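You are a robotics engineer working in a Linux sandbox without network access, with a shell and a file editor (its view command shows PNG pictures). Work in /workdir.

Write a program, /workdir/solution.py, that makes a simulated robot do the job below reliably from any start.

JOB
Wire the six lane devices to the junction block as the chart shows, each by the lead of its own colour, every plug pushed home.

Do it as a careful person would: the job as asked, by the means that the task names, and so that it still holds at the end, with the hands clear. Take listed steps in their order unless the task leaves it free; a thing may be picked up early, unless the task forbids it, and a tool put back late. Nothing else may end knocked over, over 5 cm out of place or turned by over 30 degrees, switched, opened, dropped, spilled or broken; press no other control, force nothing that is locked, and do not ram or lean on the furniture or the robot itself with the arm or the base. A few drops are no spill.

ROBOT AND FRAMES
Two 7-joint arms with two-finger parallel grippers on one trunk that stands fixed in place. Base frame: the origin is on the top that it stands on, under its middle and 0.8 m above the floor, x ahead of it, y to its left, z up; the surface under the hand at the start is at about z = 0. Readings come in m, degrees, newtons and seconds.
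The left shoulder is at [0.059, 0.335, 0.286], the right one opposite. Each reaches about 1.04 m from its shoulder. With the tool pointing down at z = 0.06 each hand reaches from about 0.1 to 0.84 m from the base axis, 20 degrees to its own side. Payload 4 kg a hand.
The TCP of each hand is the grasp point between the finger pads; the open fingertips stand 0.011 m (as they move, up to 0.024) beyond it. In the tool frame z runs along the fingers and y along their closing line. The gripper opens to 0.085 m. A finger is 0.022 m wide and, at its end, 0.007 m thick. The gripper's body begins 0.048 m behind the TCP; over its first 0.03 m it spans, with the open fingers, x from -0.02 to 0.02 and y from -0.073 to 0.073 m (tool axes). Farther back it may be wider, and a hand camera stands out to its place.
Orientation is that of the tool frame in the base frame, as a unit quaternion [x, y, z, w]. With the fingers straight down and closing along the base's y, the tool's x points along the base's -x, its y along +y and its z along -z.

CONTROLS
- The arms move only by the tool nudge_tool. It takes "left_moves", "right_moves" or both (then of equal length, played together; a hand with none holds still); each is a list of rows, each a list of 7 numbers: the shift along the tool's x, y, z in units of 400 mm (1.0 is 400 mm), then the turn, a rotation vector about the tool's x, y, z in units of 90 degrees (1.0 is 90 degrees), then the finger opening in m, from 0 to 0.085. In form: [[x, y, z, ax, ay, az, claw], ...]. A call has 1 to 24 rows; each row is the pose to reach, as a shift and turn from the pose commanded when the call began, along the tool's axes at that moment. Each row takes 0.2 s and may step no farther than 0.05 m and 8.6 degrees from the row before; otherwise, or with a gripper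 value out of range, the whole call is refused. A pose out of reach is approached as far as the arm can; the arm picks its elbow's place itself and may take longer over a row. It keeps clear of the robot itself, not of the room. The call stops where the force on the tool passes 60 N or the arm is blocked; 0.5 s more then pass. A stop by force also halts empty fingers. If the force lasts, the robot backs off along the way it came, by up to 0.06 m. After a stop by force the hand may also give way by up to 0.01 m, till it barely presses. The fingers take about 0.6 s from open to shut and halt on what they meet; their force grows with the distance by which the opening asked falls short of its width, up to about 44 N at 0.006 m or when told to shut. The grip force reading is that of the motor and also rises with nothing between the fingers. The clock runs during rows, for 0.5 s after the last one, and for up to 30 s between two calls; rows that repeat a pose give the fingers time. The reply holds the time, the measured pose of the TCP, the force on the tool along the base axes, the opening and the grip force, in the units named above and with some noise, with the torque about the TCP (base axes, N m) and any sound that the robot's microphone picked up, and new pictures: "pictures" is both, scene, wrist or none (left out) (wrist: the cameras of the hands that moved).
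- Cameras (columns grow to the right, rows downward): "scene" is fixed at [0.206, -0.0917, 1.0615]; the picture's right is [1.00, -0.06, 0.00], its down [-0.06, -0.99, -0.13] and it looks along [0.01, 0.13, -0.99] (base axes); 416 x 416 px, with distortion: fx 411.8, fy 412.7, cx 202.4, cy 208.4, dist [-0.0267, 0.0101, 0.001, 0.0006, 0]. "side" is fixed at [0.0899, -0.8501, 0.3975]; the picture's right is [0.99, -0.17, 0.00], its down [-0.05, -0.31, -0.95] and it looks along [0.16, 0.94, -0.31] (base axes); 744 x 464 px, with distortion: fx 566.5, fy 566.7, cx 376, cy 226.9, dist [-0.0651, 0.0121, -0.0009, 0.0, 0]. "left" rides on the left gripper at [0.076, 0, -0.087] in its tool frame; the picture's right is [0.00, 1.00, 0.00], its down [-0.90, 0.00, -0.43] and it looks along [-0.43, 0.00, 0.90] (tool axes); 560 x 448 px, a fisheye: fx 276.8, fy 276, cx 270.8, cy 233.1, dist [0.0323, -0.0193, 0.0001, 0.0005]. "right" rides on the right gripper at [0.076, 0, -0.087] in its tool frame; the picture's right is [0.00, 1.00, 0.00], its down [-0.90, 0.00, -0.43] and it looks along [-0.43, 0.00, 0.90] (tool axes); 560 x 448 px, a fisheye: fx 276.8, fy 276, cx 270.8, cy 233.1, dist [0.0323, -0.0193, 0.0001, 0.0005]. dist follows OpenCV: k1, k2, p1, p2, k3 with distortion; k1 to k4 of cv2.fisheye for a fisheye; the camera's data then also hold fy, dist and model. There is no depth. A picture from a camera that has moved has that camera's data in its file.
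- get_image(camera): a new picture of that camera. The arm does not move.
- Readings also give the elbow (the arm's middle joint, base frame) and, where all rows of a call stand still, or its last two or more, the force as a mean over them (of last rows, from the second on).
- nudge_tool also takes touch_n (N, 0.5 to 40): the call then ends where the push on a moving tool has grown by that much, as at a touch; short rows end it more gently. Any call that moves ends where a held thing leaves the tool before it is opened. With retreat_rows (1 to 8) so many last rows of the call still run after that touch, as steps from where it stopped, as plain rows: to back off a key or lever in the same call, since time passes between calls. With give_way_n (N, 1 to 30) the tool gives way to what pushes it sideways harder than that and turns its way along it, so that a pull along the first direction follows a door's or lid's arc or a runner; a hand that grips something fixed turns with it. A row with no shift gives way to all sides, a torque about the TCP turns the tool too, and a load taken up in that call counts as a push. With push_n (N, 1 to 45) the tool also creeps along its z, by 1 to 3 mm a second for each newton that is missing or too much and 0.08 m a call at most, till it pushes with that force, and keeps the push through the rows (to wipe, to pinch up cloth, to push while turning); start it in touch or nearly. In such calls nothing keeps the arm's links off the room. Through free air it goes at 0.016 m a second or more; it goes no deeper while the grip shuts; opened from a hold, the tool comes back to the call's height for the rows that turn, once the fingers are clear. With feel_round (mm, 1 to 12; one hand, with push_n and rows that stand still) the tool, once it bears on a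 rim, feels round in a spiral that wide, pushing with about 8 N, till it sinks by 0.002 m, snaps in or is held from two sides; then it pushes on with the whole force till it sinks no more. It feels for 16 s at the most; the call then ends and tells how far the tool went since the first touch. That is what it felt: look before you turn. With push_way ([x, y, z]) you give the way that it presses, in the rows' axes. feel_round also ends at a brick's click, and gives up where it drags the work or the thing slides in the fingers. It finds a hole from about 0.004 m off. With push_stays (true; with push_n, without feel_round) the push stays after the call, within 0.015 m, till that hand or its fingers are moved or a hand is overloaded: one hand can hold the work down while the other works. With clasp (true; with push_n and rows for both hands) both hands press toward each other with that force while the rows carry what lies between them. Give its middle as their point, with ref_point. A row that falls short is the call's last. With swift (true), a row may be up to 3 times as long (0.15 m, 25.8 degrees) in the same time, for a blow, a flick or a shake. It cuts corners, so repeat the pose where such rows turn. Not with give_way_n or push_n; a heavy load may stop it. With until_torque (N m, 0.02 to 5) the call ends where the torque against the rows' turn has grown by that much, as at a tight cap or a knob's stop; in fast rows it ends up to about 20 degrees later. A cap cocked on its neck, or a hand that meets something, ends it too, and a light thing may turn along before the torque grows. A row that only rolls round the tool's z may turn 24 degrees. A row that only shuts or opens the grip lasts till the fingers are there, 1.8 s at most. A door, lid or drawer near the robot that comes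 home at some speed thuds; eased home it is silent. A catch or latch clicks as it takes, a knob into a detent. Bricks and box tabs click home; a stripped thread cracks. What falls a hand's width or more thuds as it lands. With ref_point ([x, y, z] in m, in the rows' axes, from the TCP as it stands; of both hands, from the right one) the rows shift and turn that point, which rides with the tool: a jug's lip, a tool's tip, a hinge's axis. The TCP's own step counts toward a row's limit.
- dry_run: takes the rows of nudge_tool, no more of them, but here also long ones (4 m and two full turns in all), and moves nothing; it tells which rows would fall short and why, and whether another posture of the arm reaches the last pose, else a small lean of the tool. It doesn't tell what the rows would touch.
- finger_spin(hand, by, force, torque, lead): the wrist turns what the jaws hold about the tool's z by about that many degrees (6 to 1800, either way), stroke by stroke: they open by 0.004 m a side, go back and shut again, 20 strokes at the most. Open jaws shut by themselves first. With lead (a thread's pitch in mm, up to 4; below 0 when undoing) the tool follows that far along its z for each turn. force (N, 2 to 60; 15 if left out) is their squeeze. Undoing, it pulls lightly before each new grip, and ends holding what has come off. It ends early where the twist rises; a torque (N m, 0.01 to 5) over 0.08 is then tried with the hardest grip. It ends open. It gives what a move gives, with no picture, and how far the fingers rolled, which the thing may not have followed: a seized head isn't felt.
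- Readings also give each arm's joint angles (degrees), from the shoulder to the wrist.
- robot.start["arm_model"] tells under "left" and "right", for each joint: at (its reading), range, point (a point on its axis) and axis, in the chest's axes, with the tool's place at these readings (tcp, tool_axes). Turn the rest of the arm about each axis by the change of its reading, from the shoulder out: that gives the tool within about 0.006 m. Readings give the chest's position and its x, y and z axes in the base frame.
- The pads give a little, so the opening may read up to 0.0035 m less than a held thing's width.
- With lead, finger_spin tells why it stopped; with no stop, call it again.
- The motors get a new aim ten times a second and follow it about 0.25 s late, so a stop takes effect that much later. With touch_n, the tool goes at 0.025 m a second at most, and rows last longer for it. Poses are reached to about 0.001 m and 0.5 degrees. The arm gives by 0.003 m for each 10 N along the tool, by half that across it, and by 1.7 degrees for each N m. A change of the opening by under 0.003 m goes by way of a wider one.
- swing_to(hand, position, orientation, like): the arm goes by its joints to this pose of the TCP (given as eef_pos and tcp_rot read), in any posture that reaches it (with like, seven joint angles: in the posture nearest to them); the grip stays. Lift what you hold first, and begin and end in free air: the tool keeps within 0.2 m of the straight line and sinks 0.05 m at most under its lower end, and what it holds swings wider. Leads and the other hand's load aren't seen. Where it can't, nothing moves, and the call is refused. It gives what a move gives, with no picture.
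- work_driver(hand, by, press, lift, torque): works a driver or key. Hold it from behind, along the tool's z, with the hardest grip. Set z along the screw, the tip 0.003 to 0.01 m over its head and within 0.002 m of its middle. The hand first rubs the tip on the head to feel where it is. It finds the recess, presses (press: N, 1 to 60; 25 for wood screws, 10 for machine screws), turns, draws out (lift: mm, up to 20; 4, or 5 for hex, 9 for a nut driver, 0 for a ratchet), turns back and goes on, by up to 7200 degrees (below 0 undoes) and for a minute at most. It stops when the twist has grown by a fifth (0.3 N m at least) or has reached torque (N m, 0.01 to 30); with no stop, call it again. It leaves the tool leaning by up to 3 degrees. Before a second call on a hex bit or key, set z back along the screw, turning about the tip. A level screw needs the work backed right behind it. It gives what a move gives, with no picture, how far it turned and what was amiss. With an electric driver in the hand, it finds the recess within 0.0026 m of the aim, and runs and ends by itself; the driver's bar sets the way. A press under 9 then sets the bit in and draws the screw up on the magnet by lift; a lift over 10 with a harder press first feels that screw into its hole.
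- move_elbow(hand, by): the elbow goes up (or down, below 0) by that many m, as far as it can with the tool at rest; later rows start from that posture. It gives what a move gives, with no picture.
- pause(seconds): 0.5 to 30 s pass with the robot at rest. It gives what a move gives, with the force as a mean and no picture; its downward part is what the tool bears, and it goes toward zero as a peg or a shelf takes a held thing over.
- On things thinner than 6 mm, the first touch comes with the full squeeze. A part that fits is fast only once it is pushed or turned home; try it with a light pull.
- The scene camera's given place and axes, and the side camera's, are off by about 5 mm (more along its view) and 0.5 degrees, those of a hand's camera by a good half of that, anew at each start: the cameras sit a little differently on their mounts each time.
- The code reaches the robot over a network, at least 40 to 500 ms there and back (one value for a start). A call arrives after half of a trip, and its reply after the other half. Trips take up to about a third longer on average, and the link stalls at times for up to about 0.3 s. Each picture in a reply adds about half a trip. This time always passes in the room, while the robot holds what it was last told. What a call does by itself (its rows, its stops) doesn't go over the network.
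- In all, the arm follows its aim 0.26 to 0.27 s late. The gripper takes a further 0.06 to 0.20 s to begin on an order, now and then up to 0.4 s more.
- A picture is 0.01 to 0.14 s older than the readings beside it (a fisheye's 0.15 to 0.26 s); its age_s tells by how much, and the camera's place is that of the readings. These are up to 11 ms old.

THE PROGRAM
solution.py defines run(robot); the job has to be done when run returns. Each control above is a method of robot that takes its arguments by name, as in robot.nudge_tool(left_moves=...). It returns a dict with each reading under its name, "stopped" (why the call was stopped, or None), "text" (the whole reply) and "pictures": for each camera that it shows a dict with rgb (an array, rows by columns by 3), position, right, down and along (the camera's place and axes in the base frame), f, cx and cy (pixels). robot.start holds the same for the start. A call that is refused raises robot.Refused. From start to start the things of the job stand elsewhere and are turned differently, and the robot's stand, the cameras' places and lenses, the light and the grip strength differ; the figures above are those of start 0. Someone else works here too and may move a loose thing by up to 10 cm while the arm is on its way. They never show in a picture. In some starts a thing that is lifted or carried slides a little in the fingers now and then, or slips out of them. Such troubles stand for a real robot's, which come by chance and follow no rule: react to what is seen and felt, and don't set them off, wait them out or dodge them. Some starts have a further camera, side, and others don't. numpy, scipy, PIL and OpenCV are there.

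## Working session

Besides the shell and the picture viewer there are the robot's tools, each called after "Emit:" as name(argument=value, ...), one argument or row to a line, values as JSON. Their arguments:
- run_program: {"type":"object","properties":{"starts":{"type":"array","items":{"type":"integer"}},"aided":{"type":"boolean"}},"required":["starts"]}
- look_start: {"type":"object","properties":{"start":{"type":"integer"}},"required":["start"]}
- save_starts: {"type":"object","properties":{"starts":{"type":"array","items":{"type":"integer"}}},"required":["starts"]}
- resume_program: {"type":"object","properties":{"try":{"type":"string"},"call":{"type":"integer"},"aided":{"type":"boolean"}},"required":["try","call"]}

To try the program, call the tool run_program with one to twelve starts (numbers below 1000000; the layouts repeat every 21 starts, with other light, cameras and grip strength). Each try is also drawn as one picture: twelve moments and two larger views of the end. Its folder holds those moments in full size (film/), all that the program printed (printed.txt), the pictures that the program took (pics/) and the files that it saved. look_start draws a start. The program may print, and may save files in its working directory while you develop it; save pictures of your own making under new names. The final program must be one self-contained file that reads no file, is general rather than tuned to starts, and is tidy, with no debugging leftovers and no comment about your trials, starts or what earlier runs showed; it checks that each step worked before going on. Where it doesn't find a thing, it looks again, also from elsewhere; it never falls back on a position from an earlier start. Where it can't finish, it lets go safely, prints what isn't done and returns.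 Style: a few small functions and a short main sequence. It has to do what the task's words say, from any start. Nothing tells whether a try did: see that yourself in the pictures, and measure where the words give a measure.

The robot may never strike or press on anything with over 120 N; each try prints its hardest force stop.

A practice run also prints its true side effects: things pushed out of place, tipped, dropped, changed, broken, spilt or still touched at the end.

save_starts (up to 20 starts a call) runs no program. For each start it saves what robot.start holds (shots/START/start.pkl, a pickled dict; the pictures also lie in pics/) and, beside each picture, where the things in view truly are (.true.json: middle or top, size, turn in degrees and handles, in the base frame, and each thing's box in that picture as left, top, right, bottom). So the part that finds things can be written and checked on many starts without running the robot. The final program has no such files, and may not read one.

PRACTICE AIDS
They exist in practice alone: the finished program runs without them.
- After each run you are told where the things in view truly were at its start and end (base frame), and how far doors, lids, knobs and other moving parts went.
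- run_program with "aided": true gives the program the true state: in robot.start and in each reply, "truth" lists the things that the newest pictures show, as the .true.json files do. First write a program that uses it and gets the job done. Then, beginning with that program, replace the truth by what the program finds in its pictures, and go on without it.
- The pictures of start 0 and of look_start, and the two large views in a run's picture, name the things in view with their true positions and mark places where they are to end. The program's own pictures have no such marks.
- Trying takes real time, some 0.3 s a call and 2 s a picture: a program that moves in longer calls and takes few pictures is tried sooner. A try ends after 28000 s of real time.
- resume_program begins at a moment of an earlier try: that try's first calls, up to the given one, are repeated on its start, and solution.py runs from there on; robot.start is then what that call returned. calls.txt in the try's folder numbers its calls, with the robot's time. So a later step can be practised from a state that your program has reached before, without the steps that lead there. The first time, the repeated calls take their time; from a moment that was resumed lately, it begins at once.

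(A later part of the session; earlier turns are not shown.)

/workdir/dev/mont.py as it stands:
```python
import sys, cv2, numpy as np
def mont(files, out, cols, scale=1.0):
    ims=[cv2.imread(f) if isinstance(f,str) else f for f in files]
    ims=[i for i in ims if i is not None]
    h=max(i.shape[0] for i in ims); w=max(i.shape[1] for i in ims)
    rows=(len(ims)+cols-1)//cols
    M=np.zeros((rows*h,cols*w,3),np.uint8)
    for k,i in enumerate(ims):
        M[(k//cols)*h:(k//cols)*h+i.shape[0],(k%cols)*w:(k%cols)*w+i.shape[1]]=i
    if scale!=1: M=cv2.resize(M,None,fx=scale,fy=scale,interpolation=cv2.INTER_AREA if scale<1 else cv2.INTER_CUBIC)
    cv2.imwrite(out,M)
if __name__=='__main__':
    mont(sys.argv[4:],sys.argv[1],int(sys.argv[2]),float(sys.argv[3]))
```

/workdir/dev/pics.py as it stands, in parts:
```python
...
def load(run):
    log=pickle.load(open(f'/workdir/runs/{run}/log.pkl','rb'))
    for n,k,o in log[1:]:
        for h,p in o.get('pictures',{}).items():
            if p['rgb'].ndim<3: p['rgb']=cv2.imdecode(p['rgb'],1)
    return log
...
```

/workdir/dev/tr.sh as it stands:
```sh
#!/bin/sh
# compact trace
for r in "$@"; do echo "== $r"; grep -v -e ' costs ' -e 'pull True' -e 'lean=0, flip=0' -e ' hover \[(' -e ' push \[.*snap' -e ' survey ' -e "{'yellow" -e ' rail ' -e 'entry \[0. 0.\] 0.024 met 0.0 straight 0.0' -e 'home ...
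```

Emit:
run_program(
  starts=[44,47,52],
)

```text
start 44: the program ran to its end; ended at 2020 s after 1144 calls; force stops 0; side effects: none; picture: runs/013_start44/film.png
truly, at the start (base frame, m): yellow lead middle [0.146, 0.186, 0.005]; yellow plug middle [0.276, 0.183, 0.008], turned -108.0 degrees; yellow plug middle [0.247, 0.109, 0.008], turned -110.0 degrees; blue lead middle [0.156, 0.238, 0.003]; blue plug middle [0.263, 0.307, 0.008], turned -77.0 degrees; blue plug middle [0.286, 0.23, 0.008], turned -74.0 degrees; red lead middle [0.15, -0.019, 0.003]; red plug middle [0.278, -0.021, 0.008], turned -109.0 degrees; red plug middle [0.252, -0.096, 0.008], turned -109.0 degrees; white lead middle [0.109, -0.187, 0.003]; white plug middle [0.236, -0.168, 0.008], turned -99.0 degrees; white plug middle [0.223, -0.246, 0.008], turned -99.0 degrees; green lead middle [0.224, -0.134, 0.006]; green plug middle [0.335, -0.081, 0.008], turned -79.0 degrees; green plug middle [0.35, -0.16, 0.008], turned -79.0 degrees; black lead middle [0.217, -0.349, 0.003]
truly, at the end (base frame, m): yellow lead middle [0.279, 0.142, 0.012]; yellow plug middle [0.383, 0.27, 0.03], turned -89.0 degrees; yellow plug middle [0.382, 0.011, 0.029], turned -91.0 degrees; blue lead middle [0.28, 0.081, 0.018]; blue plug middle [0.383, 0.2, 0.03], turned -89.0 degrees; blue plug middle [0.382, -0.056, 0.03], turned -93.0 degrees; red lead middle [0.331, 0.006, 0.032]; red plug middle [0.382, 0.128, 0.03], turned -86.0 degrees; red plug middle [0.38, 0.043, 0.03], turned -141.0 degrees; white lead middle [0.273, -0.122, 0.012]; white plug middle [0.383, -0.022, 0.03], turned -92.0 degrees; white plug middle [0.382, -0.21, 0.03], turned -90.0 degrees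; green lead middle [0.306, -0.141, 0.026]; green plug middle [0.33, -0.067, 0.012], turned 45.0 degrees; green plug middle [0.382, -0.279, 0.03], turned -92.0 degrees; black lead middle [0.358, -0.176, 0.034]
END 10 40
Not done: the green, black lead(s).
real time 2653 cpu 738

start 47: the program ran to its end; ended at 597 s after 280 calls; force stops 0; side effects: none; picture: runs/013_start47/film.png
truly, at the start (base frame, m): yellow lead middle [0.171, 0.057, 0.003]; yellow plug middle [0.299, 0.043, 0.008], turned -114.0 degrees; yellow plug middle [0.266, -0.03, 0.008], turned -114.0 degrees; blue lead middle [0.196, 0.189, 0.003]; blue plug middle [0.304, 0.258, 0.008], turned -75.0 degrees; blue plug middle [0.324, 0.181, 0.008], turned -75.0 degrees; red lead middle [0.278, 0.007, 0.007]; red plug middle [0.391, 0.058, 0.008], turned -81.0 degrees; red plug middle [0.403, -0.021, 0.008], turned -81.0 degrees; white lead middle [0.122, -0.188, 0.003]; white plug middle [0.245, -0.151, 0.008], turned -91.0 degrees; white plug middle [0.244, -0.231, 0.008], turned -91.0 degrees; green lead middle [0.272, -0.146, 0.003]; green plug middle [0.399, -0.099, 0.008], turned -99.0 degrees; green plug middle [0.387, -0.178, 0.008], turned -99.0 degrees; black lead middle [0.278, -0.302, 0.003]
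truly, at the end (base frame, m): yellow lead middle [0.333, 0.076, 0.023]; yellow plug middle [0.432, 0.219, 0.031], turned 92.0 degrees; yellow plug middle [0.433, -0.039, 0.03], turned -91.0 degrees; blue lead middle [0.331, 0.033, 0.016]; blue plug middle [0.433, 0.15, 0.03], turned -89.0 degrees; blue plug middle [0.433, -0.107, 0.03], turned -90.0 degrees; red lead middle [0.319, 0.066, 0.015]; red plug middle [0.433, 0.08, 0.03], turned -90.0 degrees; red plug middle [0.432, -0.005, 0.03], turned -90.0 degrees; white lead middle [0.318, -0.165, 0.012]; white plug middle [0.433, -0.073, 0.03], turned -91.0 degrees; white plug middle [0.432, -0.26, 0.03], turned -90.0 degrees; green lead middle [0.317, -0.268, 0.014]; green plug middle [0.432, -0.175, 0.03], turned -90.0 degrees; green plug middle [0.432, -0.33, 0.03], turned -90.0 degrees; black lead middle [0.328, -0.273, 0.015]
END 12 14
All six leads are wired as the chart shows.
real time 716 cpu 186

start 52: the program ran to its end; ended at 474 s after 240 calls; force stops 0; side effects: none; picture: runs/013_start52/film.png
truly, at the start (base frame, m): yellow lead middle [0.229, 0.122, 0.004]; yellow plug middle [0.358, 0.127, 0.008], turned -104.0 degrees; yellow plug middle [0.334, 0.051, 0.008], turned -107.0 degrees; blue lead middle [0.308, 0.135, 0.003]; blue plug middle [0.41, 0.207, 0.008], turned -81.0 degrees; blue plug middle [0.441, 0.129, 0.008], turned -73.0 degrees; red lead middle [0.326, -0.018, 0.003]; red plug middle [0.448, 0.022, 0.008], turned -90.0 degrees; red plug middle [0.448, -0.058, 0.008], turned -90.0 degrees; white lead middle [0.291, -0.29, 0.003]; white plug middle [0.409, -0.239, 0.008], turned -85.0 degrees; white plug middle [0.417, -0.318, 0.008], turned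 -85.0 degrees; green lead middle [0.266, -0.15, 0.003]; green plug middle [0.389, -0.114, 0.008], turned -92.0 degrees; green plug middle [0.387, -0.194, 0.008], turned -92.0 degrees; black lead middle [0.273, -0.452, 0.003]
truly, at the end (base frame, m): yellow lead middle [0.379, 0.088, 0.014]; yellow plug middle [0.482, 0.22, 0.029], turned -90.0 degrees; yellow plug middle [0.483, -0.039, 0.03], turned -90.0 degrees; blue lead middle [0.378, 0.022, 0.017]; blue plug middle [0.483, 0.15, 0.029], turned -90.0 degrees; blue plug middle [0.482, -0.107, 0.03], turned -91.0 degrees; red lead middle [0.362, 0.039, 0.012]; red plug middle [0.483, 0.08, 0.03], turned -90.0 degrees; red plug middle [0.483, -0.004, 0.03], turned -91.0 degrees; white lead middle [0.372, -0.187, 0.015]; white plug middle [0.483, -0.074, 0.03], turned -88.0 degrees; white plug middle [0.483, -0.26, 0.03], turned -90.0 degrees; green lead middle [0.369, -0.233, 0.014]; green plug middle [0.483, -0.175, 0.03], turned -89.0 degrees; green plug middle [0.483, -0.33, 0.03], turned -91.0 degrees; black lead middle [0.378, -0.27, 0.019]
END 12 12
All six leads are wired as the chart shows.
real time 567 cpu 139
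```

```bash
cd /workdir && NOPLUGS=1 sh dev/tr.sh 013_start44 | head -230
```

```text
== 013_start44
[10 44s] >>> yellow 4
[13 57s] straight 1 best [1] misses 0
[16 62s] down [-0.001   0.0015  0.0004] [ 1.   0.  -0.5]
[17 64s] pick [-0.001   0.0014  0.0005] 0.016 [-0.2 -0.2 -0.1]
[22 72s] STOP (left hand): touch
[28 82s] >>> red 2
[31 95s] straight 19 best [5] misses 0
[34 100s] down [0.0002 0.0003 0.0001] [-0.5  0.4 -0.5]
[36 103s] pick [ 0.0004  0.0004 -0.0001] 0.016 [ 0.9  0.  -0.2]
[41 111s] STOP (left hand): touch
[47 120s] >>> red 3
[50 133s] straight 82 best [8] misses 0
[54 140s] down [ 0.0009 -0.0004  0.0005] [ 0.   0.2 -1.2]
[56 143s] pick [ 0.0017 -0.0007  0.0004] 0.0156 [0.9 0.7 0.5]
[62 152s] STOP (left hand): touch
[68 162s] >>> white 9
[69 162s] grip Grip(hand='right', lean=-24, flip=0)
[71 174s] straight 0 best [0] misses 0
[72 174s] entry [0. 0.] 0.024 behind 0 Grip(hand='right', lean=-24, flip=0)
[75 180s] down [0.0013 0.     0.0009] [ 0.   0.6 -0.2]
[76 182s] pick [0.0012 0.0002 0.0011] 0.0161 [0.  0.  0.1]
[76 182s] lay down [ 0.3106 -0.2167  0.0324] 0.0
[81 191s] MISS
[82 193s] >>> green 10
[85 205s] straight 0 best [0] misses 0
[88 210s] down [ 0.0002  0.0019 -0.0023] [ 0.4 -0.8 -0.2]
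[89 212s] pick [ 0.0003  0.002  -0.002 ] 0.0162 [0.1 0.3 0.4]
[94 220s] STOP (right hand): touch
[100 229s] >>> green 8
[103 241s] hover []
[106 244s] straight 1061 best [18] misses 0
[111 252s] down [-0.0017 -0.0009  0.0005] [ 0.7 -0.2  0.3]
[112 254s] STOP (right hand): touch
[113 255s] pick [-0.0155  0.0098  0.0002] 0.0161 [-0.5 -0.6 -0.3]
[118 263s] STOP (right hand): touch
[124 272s] >>> white 9
[127 284s] straight 81 best [8] misses 0
[130 290s] down [ 0.     -0.0008  0.0017] [ 0.5 -0.3  0. ]
[132 292s] pick [ 0.0005 -0.0003  0.0018] 0.0161 [-0.6  0.   0.3]
[137 300s] STOP (right hand): touch
[143 309s] >>> white 5
[146 321s] straight 122 best [28] misses 0
[149 326s] down [-0.0006 -0.0007 -0.0023] [-0.2  0.2 -0.1]
[152 332s] STOP (right hand): touch
[153 334s] pick [ 0.0223  0.0181 -0.0025] 0.0 [0.2 0.  1.2]
[155 337s] MISS
[156 339s] HEARD pop
[156 339s] >>> white 5
[159 352s] straight 289 best [17] misses 1
[163 358s] down [0.0006 0.0006 0.0005] [-0.6  0.  -0.2]
[166 364s] pick [0.0018 0.0002 0.0013] 0.0161 [1.  1.1 1.2]
[172 374s] STOP (right hand): touch
[178 383s] home? 0 yellow white 0.0 [ 0.0062  0.0018 -2.5372] [0.3  0.22 0.92 0.88 0.82]
[178 383s] home? 1 blue white 0.0 [ 0.0067  0.0005 -1.3458] [0.35 0.04 0.9  1.22 0.74]
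[178 383s] home? 6 blue white 0.0 [-0.0009 -0.0024  7.8366] [0.24 0.19 0.98 0.8  0.81]
[178 383s] home? 6 blue black 0.0 [-0.0016  0.0002  3.6152] [0.31 0.53 2.74 0.62 0.64]
[184 393s] STOP (left hand): touch
[184 393s] push [-0.0187  0.1703  0.0521] [ 0.7  3.8 -2.9] None
[189 400s] FELT 2 True
[189 400s] home? 3 red black 0.22 [-0.0021 -0.0016 -7.3016] [0.29 0.34 2.28 0.34 0.25]
[197 412s] FELT 3 False
[197 412s] home? 7 black white 0.0 [-0.0009  0.0011  5.2555] [0.24 0.88 1.68 0.79 0.8 ]
[197 412s] home? 11 black black 0.11 [-0.002  -0.0005  6.1507] [0.24 0.4  1.78 0.56 0.35]
[200 437s] >>> blue 6
[201 437s] grip Grip(hand='left', lean=-12, flip=0)
[203 449s] straight 19 best [6] misses 0
[204 449s] entry [-0.012  0.   ] 0.024 behind 0 Grip(hand='left', lean=-12, flip=0)
[207 456s] down [-0.0007 -0.0009 -0.001 ] [-0.4 -0.1  0.2]
[209 459s] pick [-0.0012  0.0011 -0.0013] 0.0159 [ 1.2  0.3 -0.1]
[209 459s] lay down [0.3218 0.1353 0.0322] 0.0
[214 469s] MISS
[217 494s] >>> yellow 0
[220 508s] straight 0 best [0] misses 0
[223 513s] down [-0.0016  0.0019  0.0009] [-1.1 -0.9  0.8]
[224 514s] pick [-0.0015  0.0019  0.001 ] 0.016 [-0.3  0.4  0.2]
[230 524s] STOP (left hand): touch
[237 544s] >>> blue 1
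[238 544s] grip Grip(hand='left', lean=-12, flip=0)
[240 557s] straight 0 best [0] misses 0
[241 557s] entry [0. 0.] 0.024 behind 0 Grip(hand='left', lean=-12, flip=0)
[244 563s] down [-0.0012 -0.0001  0.0009] [ 0.4  0.2 -0.4]
[245 565s] pick [-0.001 -0.     0.001] 0.0163 [ 0.1 -0.3  1. ]
[245 565s] lay down [0.3218 0.1993 0.0322] 0.0
[250 574s] MISS
[253 599s] >>> blue 6
[256 612s] straight 20 best [4] misses 0
[259 617s] down [ 0.0009 -0.0003  0.0007] [ 0.3  0.2 -0.2]
[261 620s] pick [ 0.0006 -0.0001  0.0011] 0.016 [-0.2 -0.1  0.2]
[266 628s] STOP (left hand): touch
[274 660s] >>> blue 1
[277 672s] straight 0 best [0] misses 0
[281 679s] down [-0.0015 -0.001  -0.0001] [ 0.6 -0.4 -0.1]
[282 680s] pick [-0.0015 -0.0011  0.0002] 0.0162 [ 0.4 -0.2 -0.1]
[287 688s] STOP (left hand): touch
[295 720s] >>> red 3
[296 720s] DRY left hand would fall short: row 1, 2, 3 (row 1: the arm would meet the other arm; short by 0.087 m and 17.0 degrees; no clear posture reaches the last pose from here; it does with the tool turned by [
[299 732s] hover []
[300 732s] DRY left hand would fall short: row 1, 2, 3 (row 1: the arm would meet the other arm; short by 0.046 m and 6.0 degrees; no clear posture reaches the last pose from here; it does with the tool turned by [0
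[304 736s] DRY left hand would fall short: row 2, 3 (row 2: the arm would meet the other arm; short by 0.037 m and 8.0 degrees; no clear posture reaches the last pose from here; it does with the tool turned by [9.0,
[305 736s] DRY right hand would fall short: row 2, 3 (row 2: joint 6, 7 at its end (1 is at the shoulder); short by 0.057 m and 16.0 degrees; another posture of the arm reaches the last pose)
[306 736s] DRY left hand would fall short: row 2, 3 (row 2: the arm would meet the other arm; short by 0.044 m and 10.0 degrees; another posture of the arm reaches the last pose)
[307 736s] DRY right hand would fall short: row 2, 3 (row 2: joint 6, 7 at its end (1 is at the shoulder); short by 0.033 m and 8.0 degrees; another posture of the arm reaches the last pose)
[308 736s] DRY left hand would fall short: row 2, 3 (row 2: the arm would meet the other arm; short by 0.11 m and 0.0 degrees; no clear posture reaches the last pose from here; it does with the tool turned by [9.0, 
[309 736s] DRY right hand would fall short: row 1, 2, 3 (row 1: joint 6, 7 at its end (1 is at the shoulder); short by 0.001 m and 3.0 degrees; another posture of the arm reaches the last pose)
[310 736s] DRY left hand would fall short: row 2 (row 2: the arm would meet the other arm; short by 0.004 m and 0.0 degrees; another posture of the arm reaches the last pose)
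[311 736s] grip Grip(hand='right', lean=-24, flip=0)
[314 746s] hover []
[315 746s] DRY left hand would fall short: row 2, 3 (row 2: the arm would meet the other arm; short by 0.064 m and 15.0 degrees; no clear posture reaches the last pose from here; it does with the tool turned by [-15
[316 746s] DRY right hand would fall short: row 1, 2, 3 (row 1: joint 6, 7 at its end (1 is at the shoulder); short by 0.081 m and 7.0 degrees; another posture of the arm reaches the last pose)
[317 746s] DRY left hand would fall short: row 2, 3 (row 2: the arm would meet the other arm; short by 0.072 m and 16.0 degrees; no clear posture reaches the last pose from here; it does with the tool turned by [-15
[318 746s] DRY right hand would fall short: row 1, 2, 3 (row 1: joint 6, 7 at its end (1 is at the shoulder); short by 0.075 m and 2.0 degrees; another posture of the arm reaches the last pose)
[319 746s] DRY left hand would fall short: row 2, 3 (row 2: the arm would meet the other arm; short by 0.104 m and 0.0 degrees; no clear posture reaches the last pose from here; it does with the tool turned by [-15.
[320 746s] DRY right hand would fall short: row 1, 2, 3 (row 1: joint 6, 7 at its end (1 is at the shoulder); short by 0.105 m and 29.0 degrees; another posture of the arm reaches the last pose)
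[321 746s] DRY left hand would fall short: row 2, 3 (row 2: the arm would meet the other arm; short by 0.074 m and 0.0 degrees; no clear posture reaches the last pose from here; it does with the tool turned by [-14.
[322 746s] DRY right hand would fall short: row 1, 2, 3 (row 1: joint 6, 7 at its end (1 is at the shoulder); short by 0.076 m and 0.0 degrees; another posture of the arm reaches the last pose)
[323 746s] DRY left hand would fall short: row 3 (row 3: the arm would meet the other arm; short by 0.021 m and 0.0 degrees; no clear posture reaches the last pose from here; it does with the tool turned by [-14.0, 
[324 746s] DRY right hand would fall short: row 1, 2, 3 (row 1: joint 6, 7 at its end (1 is at the shoulder); short by 0.12 m and 40.0 degrees; another posture of the arm reaches the last pose)
[325 746s] DRY left hand would fall short: row 3 (row 3: the arm would meet the other arm; short by 0.003 m and 0.0 degrees; no clear posture reaches the last pose from here; it does with the tool turned by [-12.0, 
[326 746s] DRY right hand would fall short: row 1, 2 (row 1: joint 6, 7 at its end (1 is at the shoulder); short by 0.074 m and 8.0 degrees; another posture of the arm reaches the last pose)
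[327 746s] DRY right hand would fall short: row 1, 2, 3 (row 1: joint 6, 7 at its end (1 is at the shoulder); short by 0.134 m and 51.0 degrees; another posture of the arm reaches the last pose)
[328 746s] DRY left hand would fall short: row 1, 2, 3 (row 1: the arm would meet the other arm; short by 0.121 m and 16.0 degrees; no clear posture reaches the last pose from here; it does with the tool turned by [
[329 746s] DRY right hand would fall short: row 1, 2, 3 (row 1: joint 6, 7 at its end (1 is at the shoulder); short by 0.033 m and 169.0 degrees; another posture of the arm reaches the last pose)
[330 746s] DRY left hand would fall short: row 1, 2, 3 (row 1: the arm would meet the other arm; short by 0.114 m and 15.0 degrees; no clear posture reaches the last pose from here; it does with the tool turned by [
[331 746s] DRY right hand would fall short: row 1, 2, 3 (row 1: joint 6, 7 at its end (1 is at the shoulder); short by 0.052 m and 166.0 degrees; another posture of the arm reaches the last pose)
[332 746s] DRY left hand would fall short: row 1, 2, 3 (row 1: the arm would meet the other arm; short by 0.136 m and 18.0 degrees; no clear posture reaches the last pose from here; it does with the tool turned by [
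[333 746s] DRY right hand would fall short: row 1, 2, 3 (row 1: joint 6, 7 at its end (1 is at the shoulder); short by 0.04 m and 172.0 degrees; another posture of the arm reaches the last pose)
[334 746s] DRY left hand would fall short: row 1, 2, 3 (row 1: the arm would meet the other arm; short by 0.118 m and 16.0 degrees; no clear posture reaches the last pose from here; it does with the tool turned by [
[335 746s] DRY right hand would fall short: row 1, 2, 3 (row 1: joint 6, 7 at its end (1 is at the shoulder); short by 0.048 m and 167.0 degrees; another posture of the arm reaches the last pose)
[336 746s] DRY left hand would fall short: row 1, 2, 3 (row 1: the arm would meet the other arm; short by 0.148 m and 21.0 degrees; no clear posture reaches the last pose from here; it does with the tool turned by [
[337 746s] DRY right hand would fall short: row 1, 2, 3 (row 1: joint 6, 7 at its end (1 is at the shoulder); short by 0.062 m and 173.0 degrees; another posture of the arm reaches the last pose)
[338 746s] DRY right hand would fall short: row 1, 2, 3 (row 1: joint 6, 7 at its end (1 is at the shoulder); short by 0.068 m and 163.0 degrees; another posture of the arm reaches the last pose)
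[339 746s] DRY left hand would fall short: row 1, 2, 3 (row 1: the arm would meet the other arm; short by 0.161 m and 25.0 degrees; another posture of the arm reaches the last pose)
[340 746s] DRY right hand would fall short: row 1, 2, 3 (row 1: joint 6, 7 at its end (1 is at the shoulder); short by 0.086 m and 173.0 degrees; another posture of the arm reaches the last pose)
[340 746s] grip None
[340 746s] MISS
[344 782s] >>> black 7
[347 794s] straight 0 best [0] misses 0
[351 801s] down [ 0.0016  0.0025 -0.0001] [-0.4  0.   0. ]
[352 802s] pick [0.0013 0.002  0.0003] 0.016 [ 0.1 -0.7  1.1]
[358 812s] STOP (right hand): touch
[364 822s] >>> red 3
[365 822s] DRY left hand would fall short: row 1, 2, 3 (row 1: the arm would meet the other arm; short by 0.016 m and 2.0 degrees; no clear posture reaches the last pose from here; it does with the tool turned by [-
[368 833s] straight 1175 best [86] misses 0
[372 840s] down [-0.0001  0.0013  0.0007] [-0.2  0.   1.3]
[373 842s] STOP (right hand): touch
[374 844s] pick [-0.0259  0.0252  0.    ] 0.0 [-1.2  1.3 -0.1]
[376 847s] MISS
[377 850s] >>> red 3
[380 862s] hover []
[383 865s] straight 1160 best [97] misses 1
[387 872s] down [-0.0006 -0.0009  0.001 ] [-0.6 -0.7 -0.4]
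[388 874s] pick [-0.0004 -0.0009  0.0012] 0.0028 [ 0.  -0.3  0.5]
[388 874s] lay down [ 0.2341 -0.1688  0.0322] 0.088
[389 876s] STOP (right hand): touch
[390 878s] HEARD pop
[395 887s] MISS
[402 899s] STOP (left hand): touch
[402 899s] push [-0.0169  0.1708  0.0532] [-0.4  0.7 -0.2] None
[407 906s] FELT 2 True
[407 906s] home? 3 red white 0.15 [-0.0005 -0.0032 -1.9455] [0.31 0.49 1.72 0.48 0.31]
[407 906s] home? 8 green blue 0.0 [-0.0019  0.0025 -3.4471] [0.27 1.   1.44 0.74 0.78]
[414 919s] FELT 8 False
[414 919s] home? 7 black blue 0.38 [ 0.0001  0.0007 -1.067 ] [0.7  0.66 1.55 0.27 0.23]
[414 919s] home? 11 black white 0.01 [-0.0002 -0.0027 -3.3885] [0.24 0.49 1.46 0.74 0.58]
[415 922s] >>> black 11
[418 934s] straight 1000 best [8] misses 0
[422 941s] down [0.0016 0.0015 0.0007] [-0.1  0.2  0. ]
[424 944s] pick [0.0014 0.001  0.0018] 0.016 [-0.4 -0.8  1.5]
[429 953s] STOP (right hand): touch
[435 962s] >>> red 3
[438 974s] straight 222 best [21] misses 0
[442 980s] down [-0.0008  0.0006  0.0001] [-1.1 -0.3 -0.4]
[446 987s] pick [ 0.0001  0.0023 -0.0011] 0.0158 [ 0.4 -0.4 -0.4]
[448 991s] HEARD pop, pop
[452 997s] STOP (right hand): touch
[458 1007s] home? 8 green black 0.0 [-0.      0.0031 -3.093 ] [0.24 0.6  2.1  0.63 0.6 ]
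[458 1007s] home? 7 black white 0.0 [ 0.008   0.0033 -1.0413] [0.45 0.   0.73 1.57 0.79]
[458 1007s] home? 7 black white 0.0 [-0.0011  0.0028 -3.1085] [0.31 0.39 1.16 1.01 1.03]
[465 1018s] FELT 7 False
[465 1018s] home? 11 black black 0.13 [-0.0011 -0.0017  8.6928] [0.28 0.43 1.74 0.62 0.34]
[471 1028s] FELT 11 False
[473 1040s] >>> green 8
[476 1054s] hover []
[479 1057s] hover []
[482 1060s] straight 251 best [23] misses 0
[485 1066s] down [-0.0028  0.0008 -0.0001] [ 0.6  0.1 -0.4]
[489 1073s] pick [-0.0028  0.0017  0.0014] 0.0052 [-0.9 -0.6  0.4]
[489 1073s] lay down [ 0.2605 -0.0808  0.031 ] 0.025
[496 1089s] MISS
[497 1092s] >>> green 8
[500 1103s] straight 109 best [19] misses 0
[504 1110s] down [0.0012 0.0022 0.0013] [-0.3 -0.4  0.1]
[506 1114s] pick [0.0021 0.0035 0.0022] 0.0001 [0.7 0.7 1.3]
[508 1117s] MISS
[509 1120s] >>> black 7
[510 1120s] DRY left hand would fall short: row 1, 2 (row 1: the arm would meet the other arm; short by 0.033 m and 10.0 degrees; another posture of the arm reaches the last pose)
[511 1120s] DRY left hand would fall short: row 1, 2, 3 (row 1: the arm would meet the other arm; short by 0.068 m and 23.0 degrees; another posture of the arm reaches the last pose)
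[512 1120s] grip Grip(hand='right', lean=12, flip=0)
[514 1133s] straight 181 best [24] misses 0
[515 1133s] entry [ 0.052 -0.028] 0.0 behind 0 Grip(hand='right', lean=12, flip=0)
[518 1139s] down [-0.0005 -0.0007 -0.0023] [-0.6  0.2  0.3]
[522 1147s] pick [-0.0014  0.0001 -0.0004] 0.016 [ 0.1  0.3 -0.6]
[522 1147s] lay down [ 0.289  -0.1207  0.0322] 0.0
[525 1155s] STOP (right hand): touch
[527 1158s] MISS
[528 1161s] >>> black 11
[529 1161s] grip Grip(hand='right', lean=12, flip=0)
[532 1176s] straight 0 best [0] misses 0
[533 1176s] entry [0. 0.] 0.024 behind 0 Grip(hand='right', lean=12, flip=0)
[535 1181s] down [0.0001 0.     0.0002] [ 0.3 -0.7 -0.1]
[536 1182s] pick [ 0.0002 -0.0001  0.0004] 0.016 [ 0.  -0.3  0.3]
[536 1182s] lay down [ 0.3133 -0.5047  0.0322] 0.0
[539 1189s] REACH ['right hand out of reach, approached as far as the arm can: row 1 (row 1: joint 4 at its end (1 is at the shoulder); short by 0.014 m and 7.0 degrees)']
[540 1191s] REACH ['right hand out of reach, approached as far as the arm can: row 1 (row 1: joint 4 at its end (1 is at the shoulder); short by 0.013 m and 0.0 degrees)']
[542 1194s] MISS
[543 1197s] >>> black 11
[544 1197s] grip Grip(hand='right', lean=12, flip=0)
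[546 1210s] straight 0 best [0] misses 0
[547 1210s] entry [0. 0.] 0.024 behind 0 Grip(hand='right', lean=12, flip=0)
[550 1216s] down [-0.0007  0.0007  0.0008] [ 0.5  0.1 -0.2]
[551 1218s] pick [-0.0005  0.0005  0.0009] 0.0164 [ 0.1 -0.6 -0.2]
[551 1218s] lay down [ 0.3133 -0.5047  0.0322] 0.0
[556 1230s] MISS
[559 1255s] >>> green 8
[562 1269s] hover []
[565 1272s] hover []
[568 1276s] hover []
[571 1279s] hover []
[571 1279s] MISS
```

View /workdir/runs/013_start44/film.png

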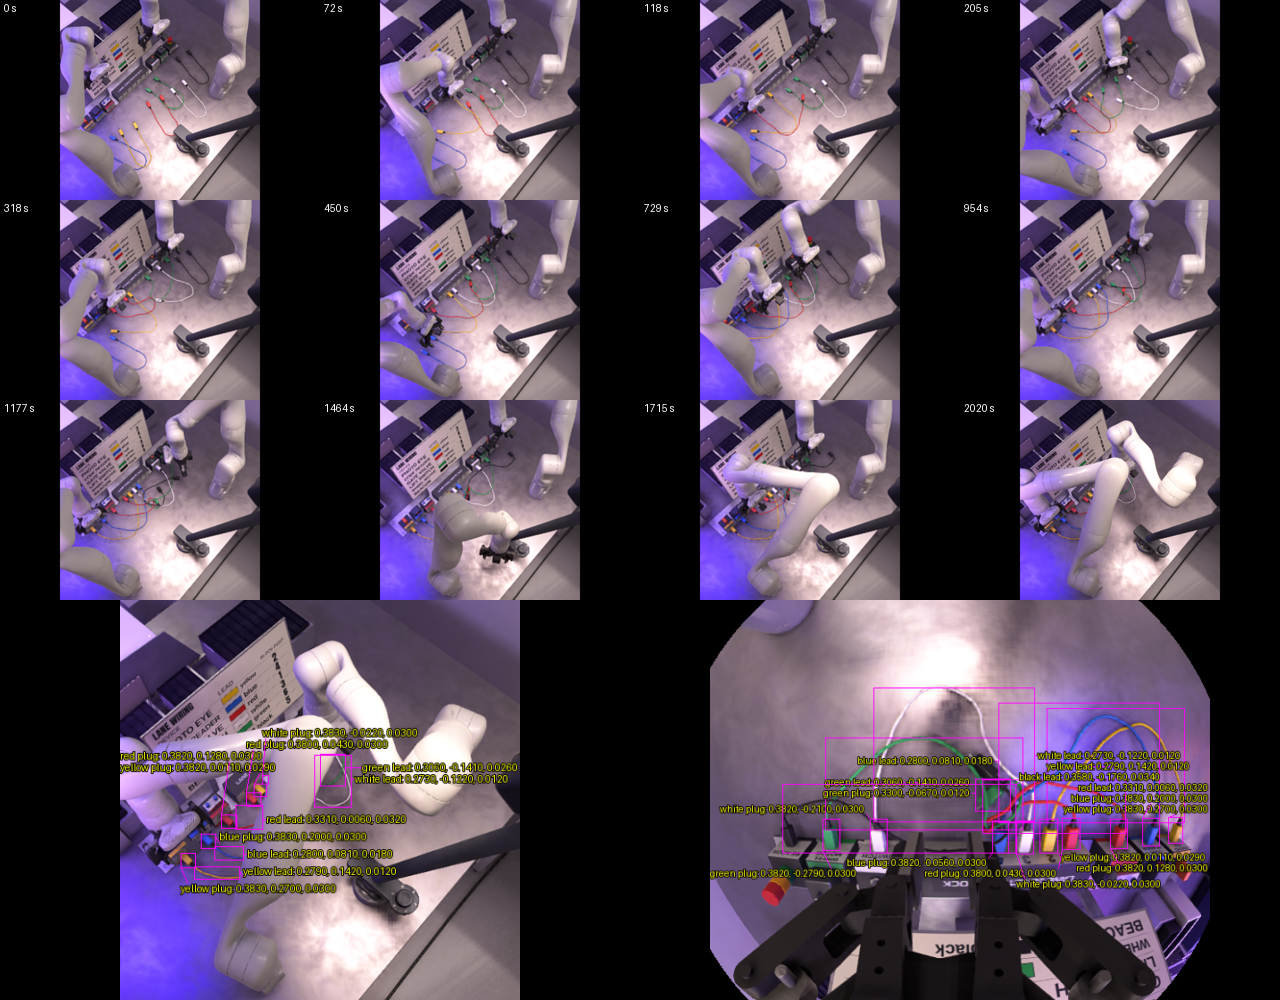

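```bash
cd /workdir && cat dev/pics.py; grep -n -e '^\[1[2-7][0-9] ' runs/013_start44/trace.txt | cut -c1-260 | head -50; python3 - <<'E'
import sys; sys.path.insert(0,'dev')
from pics import load
log=load('013_start44')
print([(i,list(l[2].get('pictures',{}))) for i,l in enumerate(log[:200]) if l[2].get('pictures')])
E
```

```text
import sys,pickle,cv2,numpy as np
sys.path.insert(0,'/workdir/dev')
from mont import mont
def load(run):
    log=pickle.load(open(f'/workdir/runs/{run}/log.pkl','rb'))
    for n,k,o in log[1:]:
        for h,p in o.get('pictures',{}).items():
            if p['rgb'].ndim<3: p['rgb']=cv2.imdecode(p['rgb'],1)
    return log
if __name__=='__main__':
    # usage: cols scale run:idx[l|r] ...
    ims=[]; cache={}
    for a in sys.argv[3:]:
        if ':' in a: run,a=a.split(':')
        if run not in cache: cache={run:load(run)}
        log=cache[run]; want=a[-1] if a[-1] in 'lr' else ''; i=int(a.rstrip('lr'))
        for h,p in log[i][2]['pictures'].items():
            if h.startswith(want):
                im=p['rgb'][:330,:,::-1].copy(); cv2.putText(im,f'{run[-7:]} {i} {h}',(3,322),0,0.55,(0,255,255),1); ims.append(im)
    mont(ims,'/tmp/m1.png',int(sys.argv[1]),float(sys.argv[2]))
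77:[120 265s] pull True [-0.0003 -0.0002  0.0001] [-1.1  3.3 -4.7] [ 6.4  3.3 -4.4] None
78:[124 272s] plugs yel(307,202,39)80 bla(346,-336,-12)74 blu(287,230,17)72 blu(263,306,11)71 whi(253,-77,19)71 bla(331,-413,-15)66 whi(305,-216,-9)57
79:[124 272s] costs yel0:1.63 bla7:1.42 blu6:1.35 blu1:1.95 whi5:1.33 bla11:3.69 whi9:1.32
80:[124 272s] >>> white 9
81:[125 272s] grip Grip(hand='right', lean=0, flip=0)
82:[127 284s] hover [([0.3049, -0.2151, 0.008, -0.2631, 0.0], 0.73), ([0.305, -0.2151, 0.008, -0.0093, 0.0], 0.73), ([0.305, -0.2149, 0.008, 0.2103, 0.0], 0.73), ([0.305, -0.2151, 0.008, -0.1454, 0.0], 0.73)]
83:[127 284s] straight 81 best [8] misses 0
84:[128 284s] entry [0.016 0.   ] 0.024 behind 0 Grip(hand='right', lean=0, flip=0)
85:[130 290s] down [ 0.     -0.0008  0.0017] [ 0.5 -0.3  0. ]
86:[132 292s] pick [ 0.0005 -0.0003  0.0018] 0.0161 [-0.6  0.   0.3]
87:[137 300s] STOP stopped in row 2 (right hand): the force on the tool changed by as much as was asked; the commanded pose now lies on the row's line, as far along as the tool got
88:[137 300s] push [-0.0158 -0.1697  0.0543] [-1.1  0.   0.3] snap
89:[139 302s] pull True [-0.0003  0.     -0.0002] [-0.3  0.6  0.3] [ 6.9  0.1 -2.4] None
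90:[143 309s] plugs yel(307,202,39)79 blu(286,230,16)74 bla(347,-336,-12)74 blu(263,306,12)72 whi(256,-74,39)57 bla(337,-416,-28)53
91:[143 309s] costs yel0:1.62 blu6:1.34 bla7:1.33 blu1:1.93 whi5:1.30 bla11:3.65
92:[143 309s] >>> white 5
93:[144 309s] grip Grip(hand='right', lean=0, flip=0)
94:[146 321s] hover [([0.2564, -0.0746, 0.008, 38.7333, 0.0], 0.5), ([0.2564, -0.0747, 0.008, 38.1881, 0.0], 0.5), ([0.2563, -0.0747, 0.008, 38.5518, 0.0], 0.49), ([0.2564, -0.0746, 0.008, 38.724, 0.0], 0.5)]
95:[146 321s] straight 122 best [28] misses 0
96:[147 321s] entry [0.052 0.028] 0.0 behind 0 Grip(hand='right', lean=0, flip=0)
97:[149 326s] down [-0.0006 -0.0007 -0.0023] [-0.2  0.2 -0.1]
98:[152 332s] STOP stopped in row 2 (right hand): the force on the tool changed by as much as was asked; the commanded pose now lies on the row's line, as far along as the tool got
99:[153 334s] pick [ 0.0223  0.0181 -0.0025] 0.0 [0.2 0.  1.2]
100:[155 337s] MISS
101:[156 339s] HEARD pop
102:[156 339s] plugs yel(306,202,39)79 blu(262,306,12)72 bla(330,-413,-12)71 blu(286,229,17)70 bla(346,-336,-13)68 whi(248,-80,50)65
103:[156 339s] costs yel0:1.63 blu1:1.94 bla11:3.69 blu6:1.34 bla7:1.34 whi5:1.32
104:[156 339s] >>> white 5
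105:[157 339s] grip Grip(hand='right', lean=0, flip=0)
106:[159 352s] hover [([0.2483, -0.0801, 0.008, 47.8891, 0.0], 0.6), ([0.2484, -0.08, 0.008, 48.0293, 0.0], 0.6), ([0.2483, -0.0801, 0.008, 48.4871, 0.0], 0.6), ([0.2483, -0.08, 0.008, 48.144, 0.0], 0.61)]
107:[159 352s] straight 289 best [17] misses 1
108:[160 352s] entry [0.043 0.   ] 0.0 behind 0 Grip(hand='right', lean=0, flip=0)
109:[163 358s] down [0.0006 0.0006 0.0005] [-0.6  0.  -0.2]
110:[166 364s] pick [0.0018 0.0002 0.0013] 0.0161 [1.  1.1 1.2]
111:[172 374s] STOP stopped in row 2 (right hand): the force on the tool changed by as much as was asked; the commanded pose now lies on the row's line, as far along as the tool got
112:[172 374s] push [-0.0166  0.0174  0.0538] [-2.1  0.3 -1.5] snap
113:[174 376s] pull True [-0.0001  0.     -0.0001] [ 0.2  1.2 -4.2] [ 4.3  0.9 -5.9] None
114:[178 383s] home? 0 yellow white 0.0 [ 0.0062  0.0018 -2.5372] [0.3  0.22 0.92 0.88 0.82]
115:[178 383s] home? 4 yellow yellow 0.73 [-0.0013 -0.0008  2.4576] [0.73 0.17 8.39 0.1  0.07]
116:[178 383s] home? 1 blue white 0.0 [ 0.0067  0.0005 -1.3458] [0.35 0.04 0.9  1.22 0.74]
117:[178 383s] home? 6 blue white 0.0 [-0.0009 -0.0024  7.8366] [0.24 0.19 0.98 0.8  0.81]
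118:[178 383s] home? 6 blue black 0.0 [-0.0016  0.0002  3.6152] [0.31 0.53 2.74 0.62 0.64]
119:[178 383s] home? 2 red red 0.75 [-0.0029 -0.0016  4.126 ] [0.75 0.1  5.55 0.16 0.14]
[(0, ['scene', 'right', 'left', 'side']), (1, ['right', 'left']), (2, ['right', 'left']), (3, ['right', 'left']), (4, ['right', 'left']), (5, ['right', 'left']), (8, ['right']), (10, ['right', 'left']), (13, ['left']), (21, ['left']), (28, ['right', 'left']), (31, ['left']), (40, ['left']), (47, ['right', 'left']), (50, ['left']), (61, ['left']), (68, ['right', 'left']), (71, ['right']), (82, ['right', 'left']), (85, ['right']), (93, ['right']), (100, ['right', 'left']), (103, ['right']), (106, ['right']), (117, ['right']), (124, ['right', 'left']), (127, ['right']), (136, ['right']), (143, ['right', 'left']), (146, ['right']), (156, ['right', 'left']), (159, ['right']), (171, ['right']), (178, ['right', 'left']), (198, ['right', 'left']), (199, ['right', 'left'])]
```

```bash
cd /workdir && python3 dev/pics.py 2 1.25 013_start44:143r 146 156r 159 178r 178l
```

```text
(no output)
```

View /tmp/m1.png

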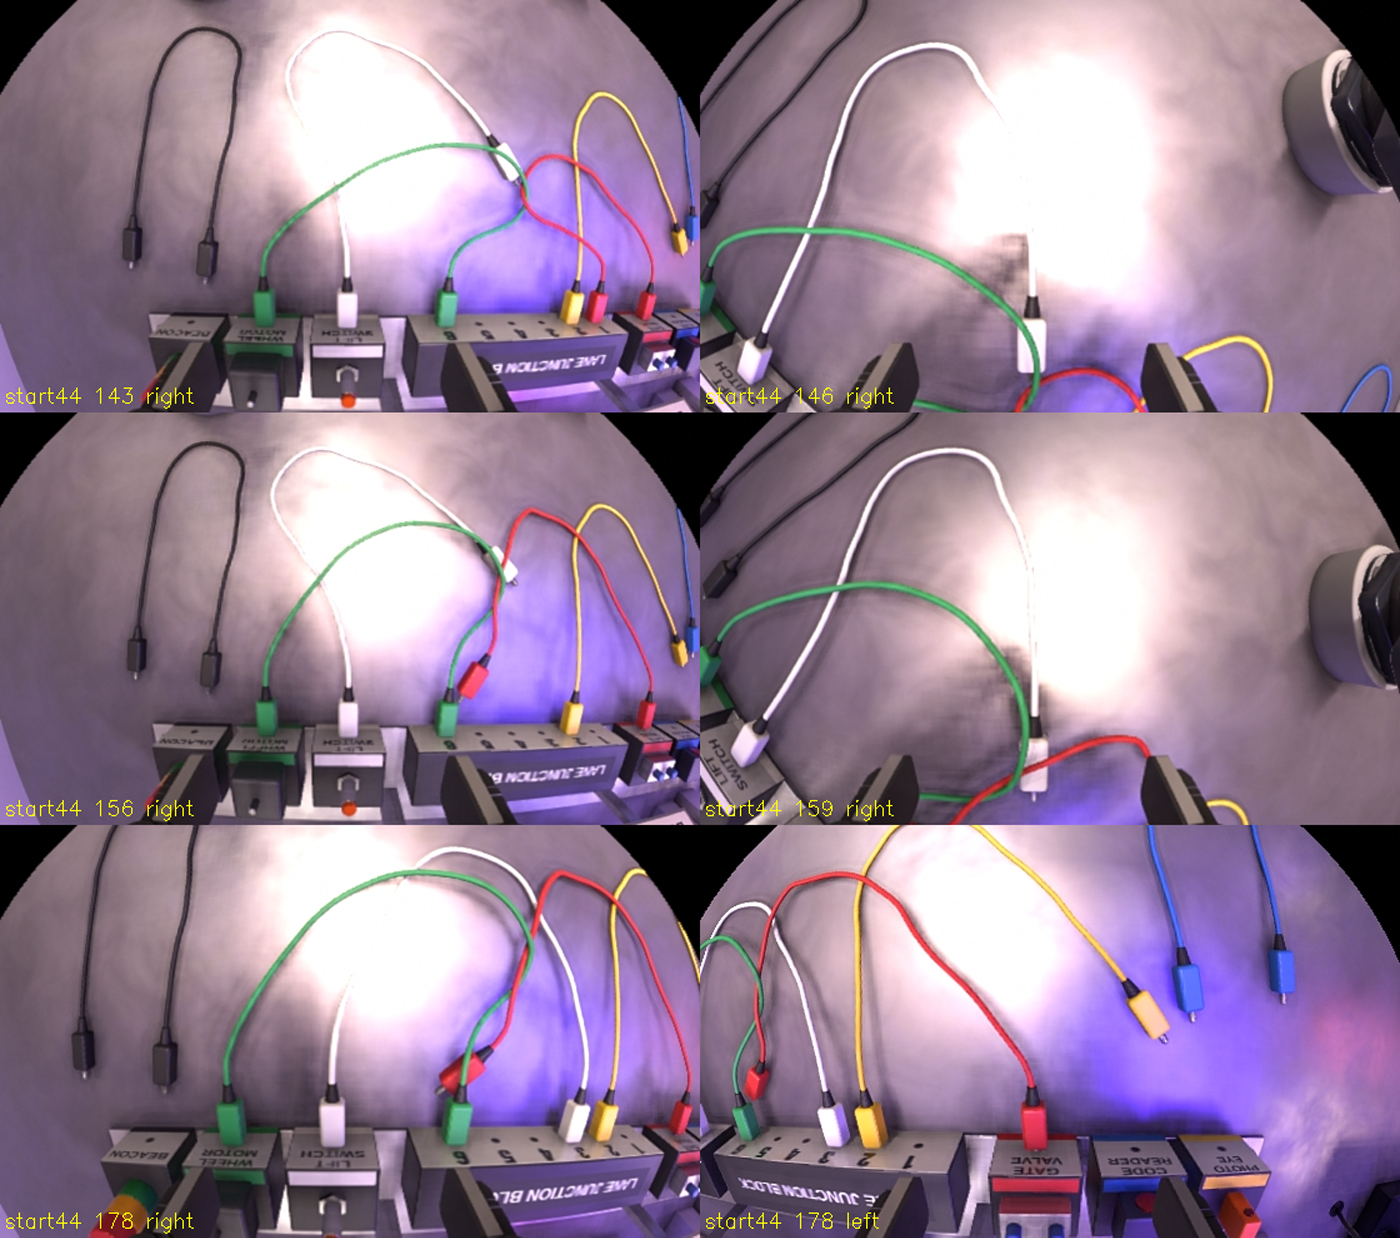

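```bash
cd /workdir && python3 - <<'E'
import sys,numpy as np; sys.path.insert(0,'dev')
from pics import load
log=load('013_start44')
for i in list(range(148,158))+list(range(386,392))+list(range(444,450)):
    n,k,o=log[i]
    if 'right_eef_pos' in o: print(i,n,o['right_eef_pos'],o['right_ft_force'],o['right_gripper_width'],o.get('heard'),{a:b for a,b in k.items() if 'moves' not in a},len(k.get('right_moves',[])))
E
python3 dev/pics.py 2 1.25 013_start44:10r 47r 68r 82r 100r 124r
```

```text
148 nudge_tool [0.2785, -0.0216, 0.0693] [0.5, 0.9, 0.3] 0.0001 None {'pictures': 'none'} 4
149 nudge_tool [0.2772, -0.0222, 0.0277] [-0.2, 0.2, -0.1] 0.0001 None {'pictures': 'none', 'touch_n': 6} 2
150 nudge_tool [0.2949, -0.0451, 0.0282] [-0.1, 1.3, 1.3] 0.0001 None {'pictures': 'none', 'touch_n': 5} 1
151 nudge_tool [0.2948, -0.0442, 0.0283] [0.3, 0.0, 0.0] 0.0237 None {'pictures': 'none'} 2
152 nudge_tool [0.2772, -0.056, 0.029] [1.0, 2.1, 0.1] 0.0236 None {'pictures': 'none', 'touch_n': 5} 2
153 nudge_tool [0.2771, -0.0578, 0.0275] [0.2, 0.0, 1.2] 0.0 None {'pictures': 'none'} 2
154 nudge_tool [0.2773, -0.0562, 0.0278] [1.1, 2.7, 0.5] 0.0237 None {'pictures': 'none'} 2
155 nudge_tool [0.2766, -0.0549, 0.0997] [4.9, 6.3, -4.3] 0.0237 None {'pictures': 'none'} 4
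156 nudge_tool [0.3403, -0.2208, 0.2046] [0.1, -0.1, -0.1] 0.0851 pop {'pictures': 'wrist'} 9
386 nudge_tool [0.2938, -0.094, 0.0634] [-0.1, -0.9, -0.2] 0.0246 None {'pictures': 'none'} 2
387 nudge_tool [0.2933, -0.095, 0.024] [-0.6, -0.7, -0.4] 0.0246 None {'pictures': 'none', 'touch_n': 6} 2
388 nudge_tool [0.2935, -0.095, 0.0242] [0.0, -0.3, 0.5] 0.0028 None {'pictures': 'none'} 2
389 nudge_tool [0.2849, -0.0895, 0.047] [2.1, -1.5, 0.0] 0.0028 None {'pictures': 'none', 'touch_n': 5} 2
390 nudge_tool [0.2841, -0.0889, 0.1219] [-0.8, -1.0, -1.1] 0.0028 pop {'pictures': 'none'} 4
391 nudge_tool [0.2365, -0.1654, 0.123] [3.2, 7.4, -2.3] 0.0034 None {'pictures': 'none'} 4
444 nudge_tool [0.3048, -0.1721, 0.03] [-0.4, 0.9, -0.3] 0.0241 None {'pictures': 'none'} 2
445 nudge_tool [0.2781, -0.1357, 0.029] [0.8, -0.6, -0.2] 0.0241 None {'pictures': 'none', 'touch_n': 5} 2
446 nudge_tool [0.2781, -0.1358, 0.0289] [0.4, -0.4, -0.4] 0.0158 None {'pictures': 'none'} 2
447 nudge_tool [0.2764, -0.1367, 0.079] [0.0, -0.6, -1.7] 0.0158 None {'pictures': 'none'} 3
448 nudge_tool [0.3513, 0.0486, 0.0828] [-0.2, -2.0, -0.4] 0.0158 pop, pop {'pictures': 'none'} 8
449 nudge_tool [0.3522, 0.0466, 0.0526] [0.1, -0.2, 0.0] 0.0158 None {'pictures': 'none'} 4
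```

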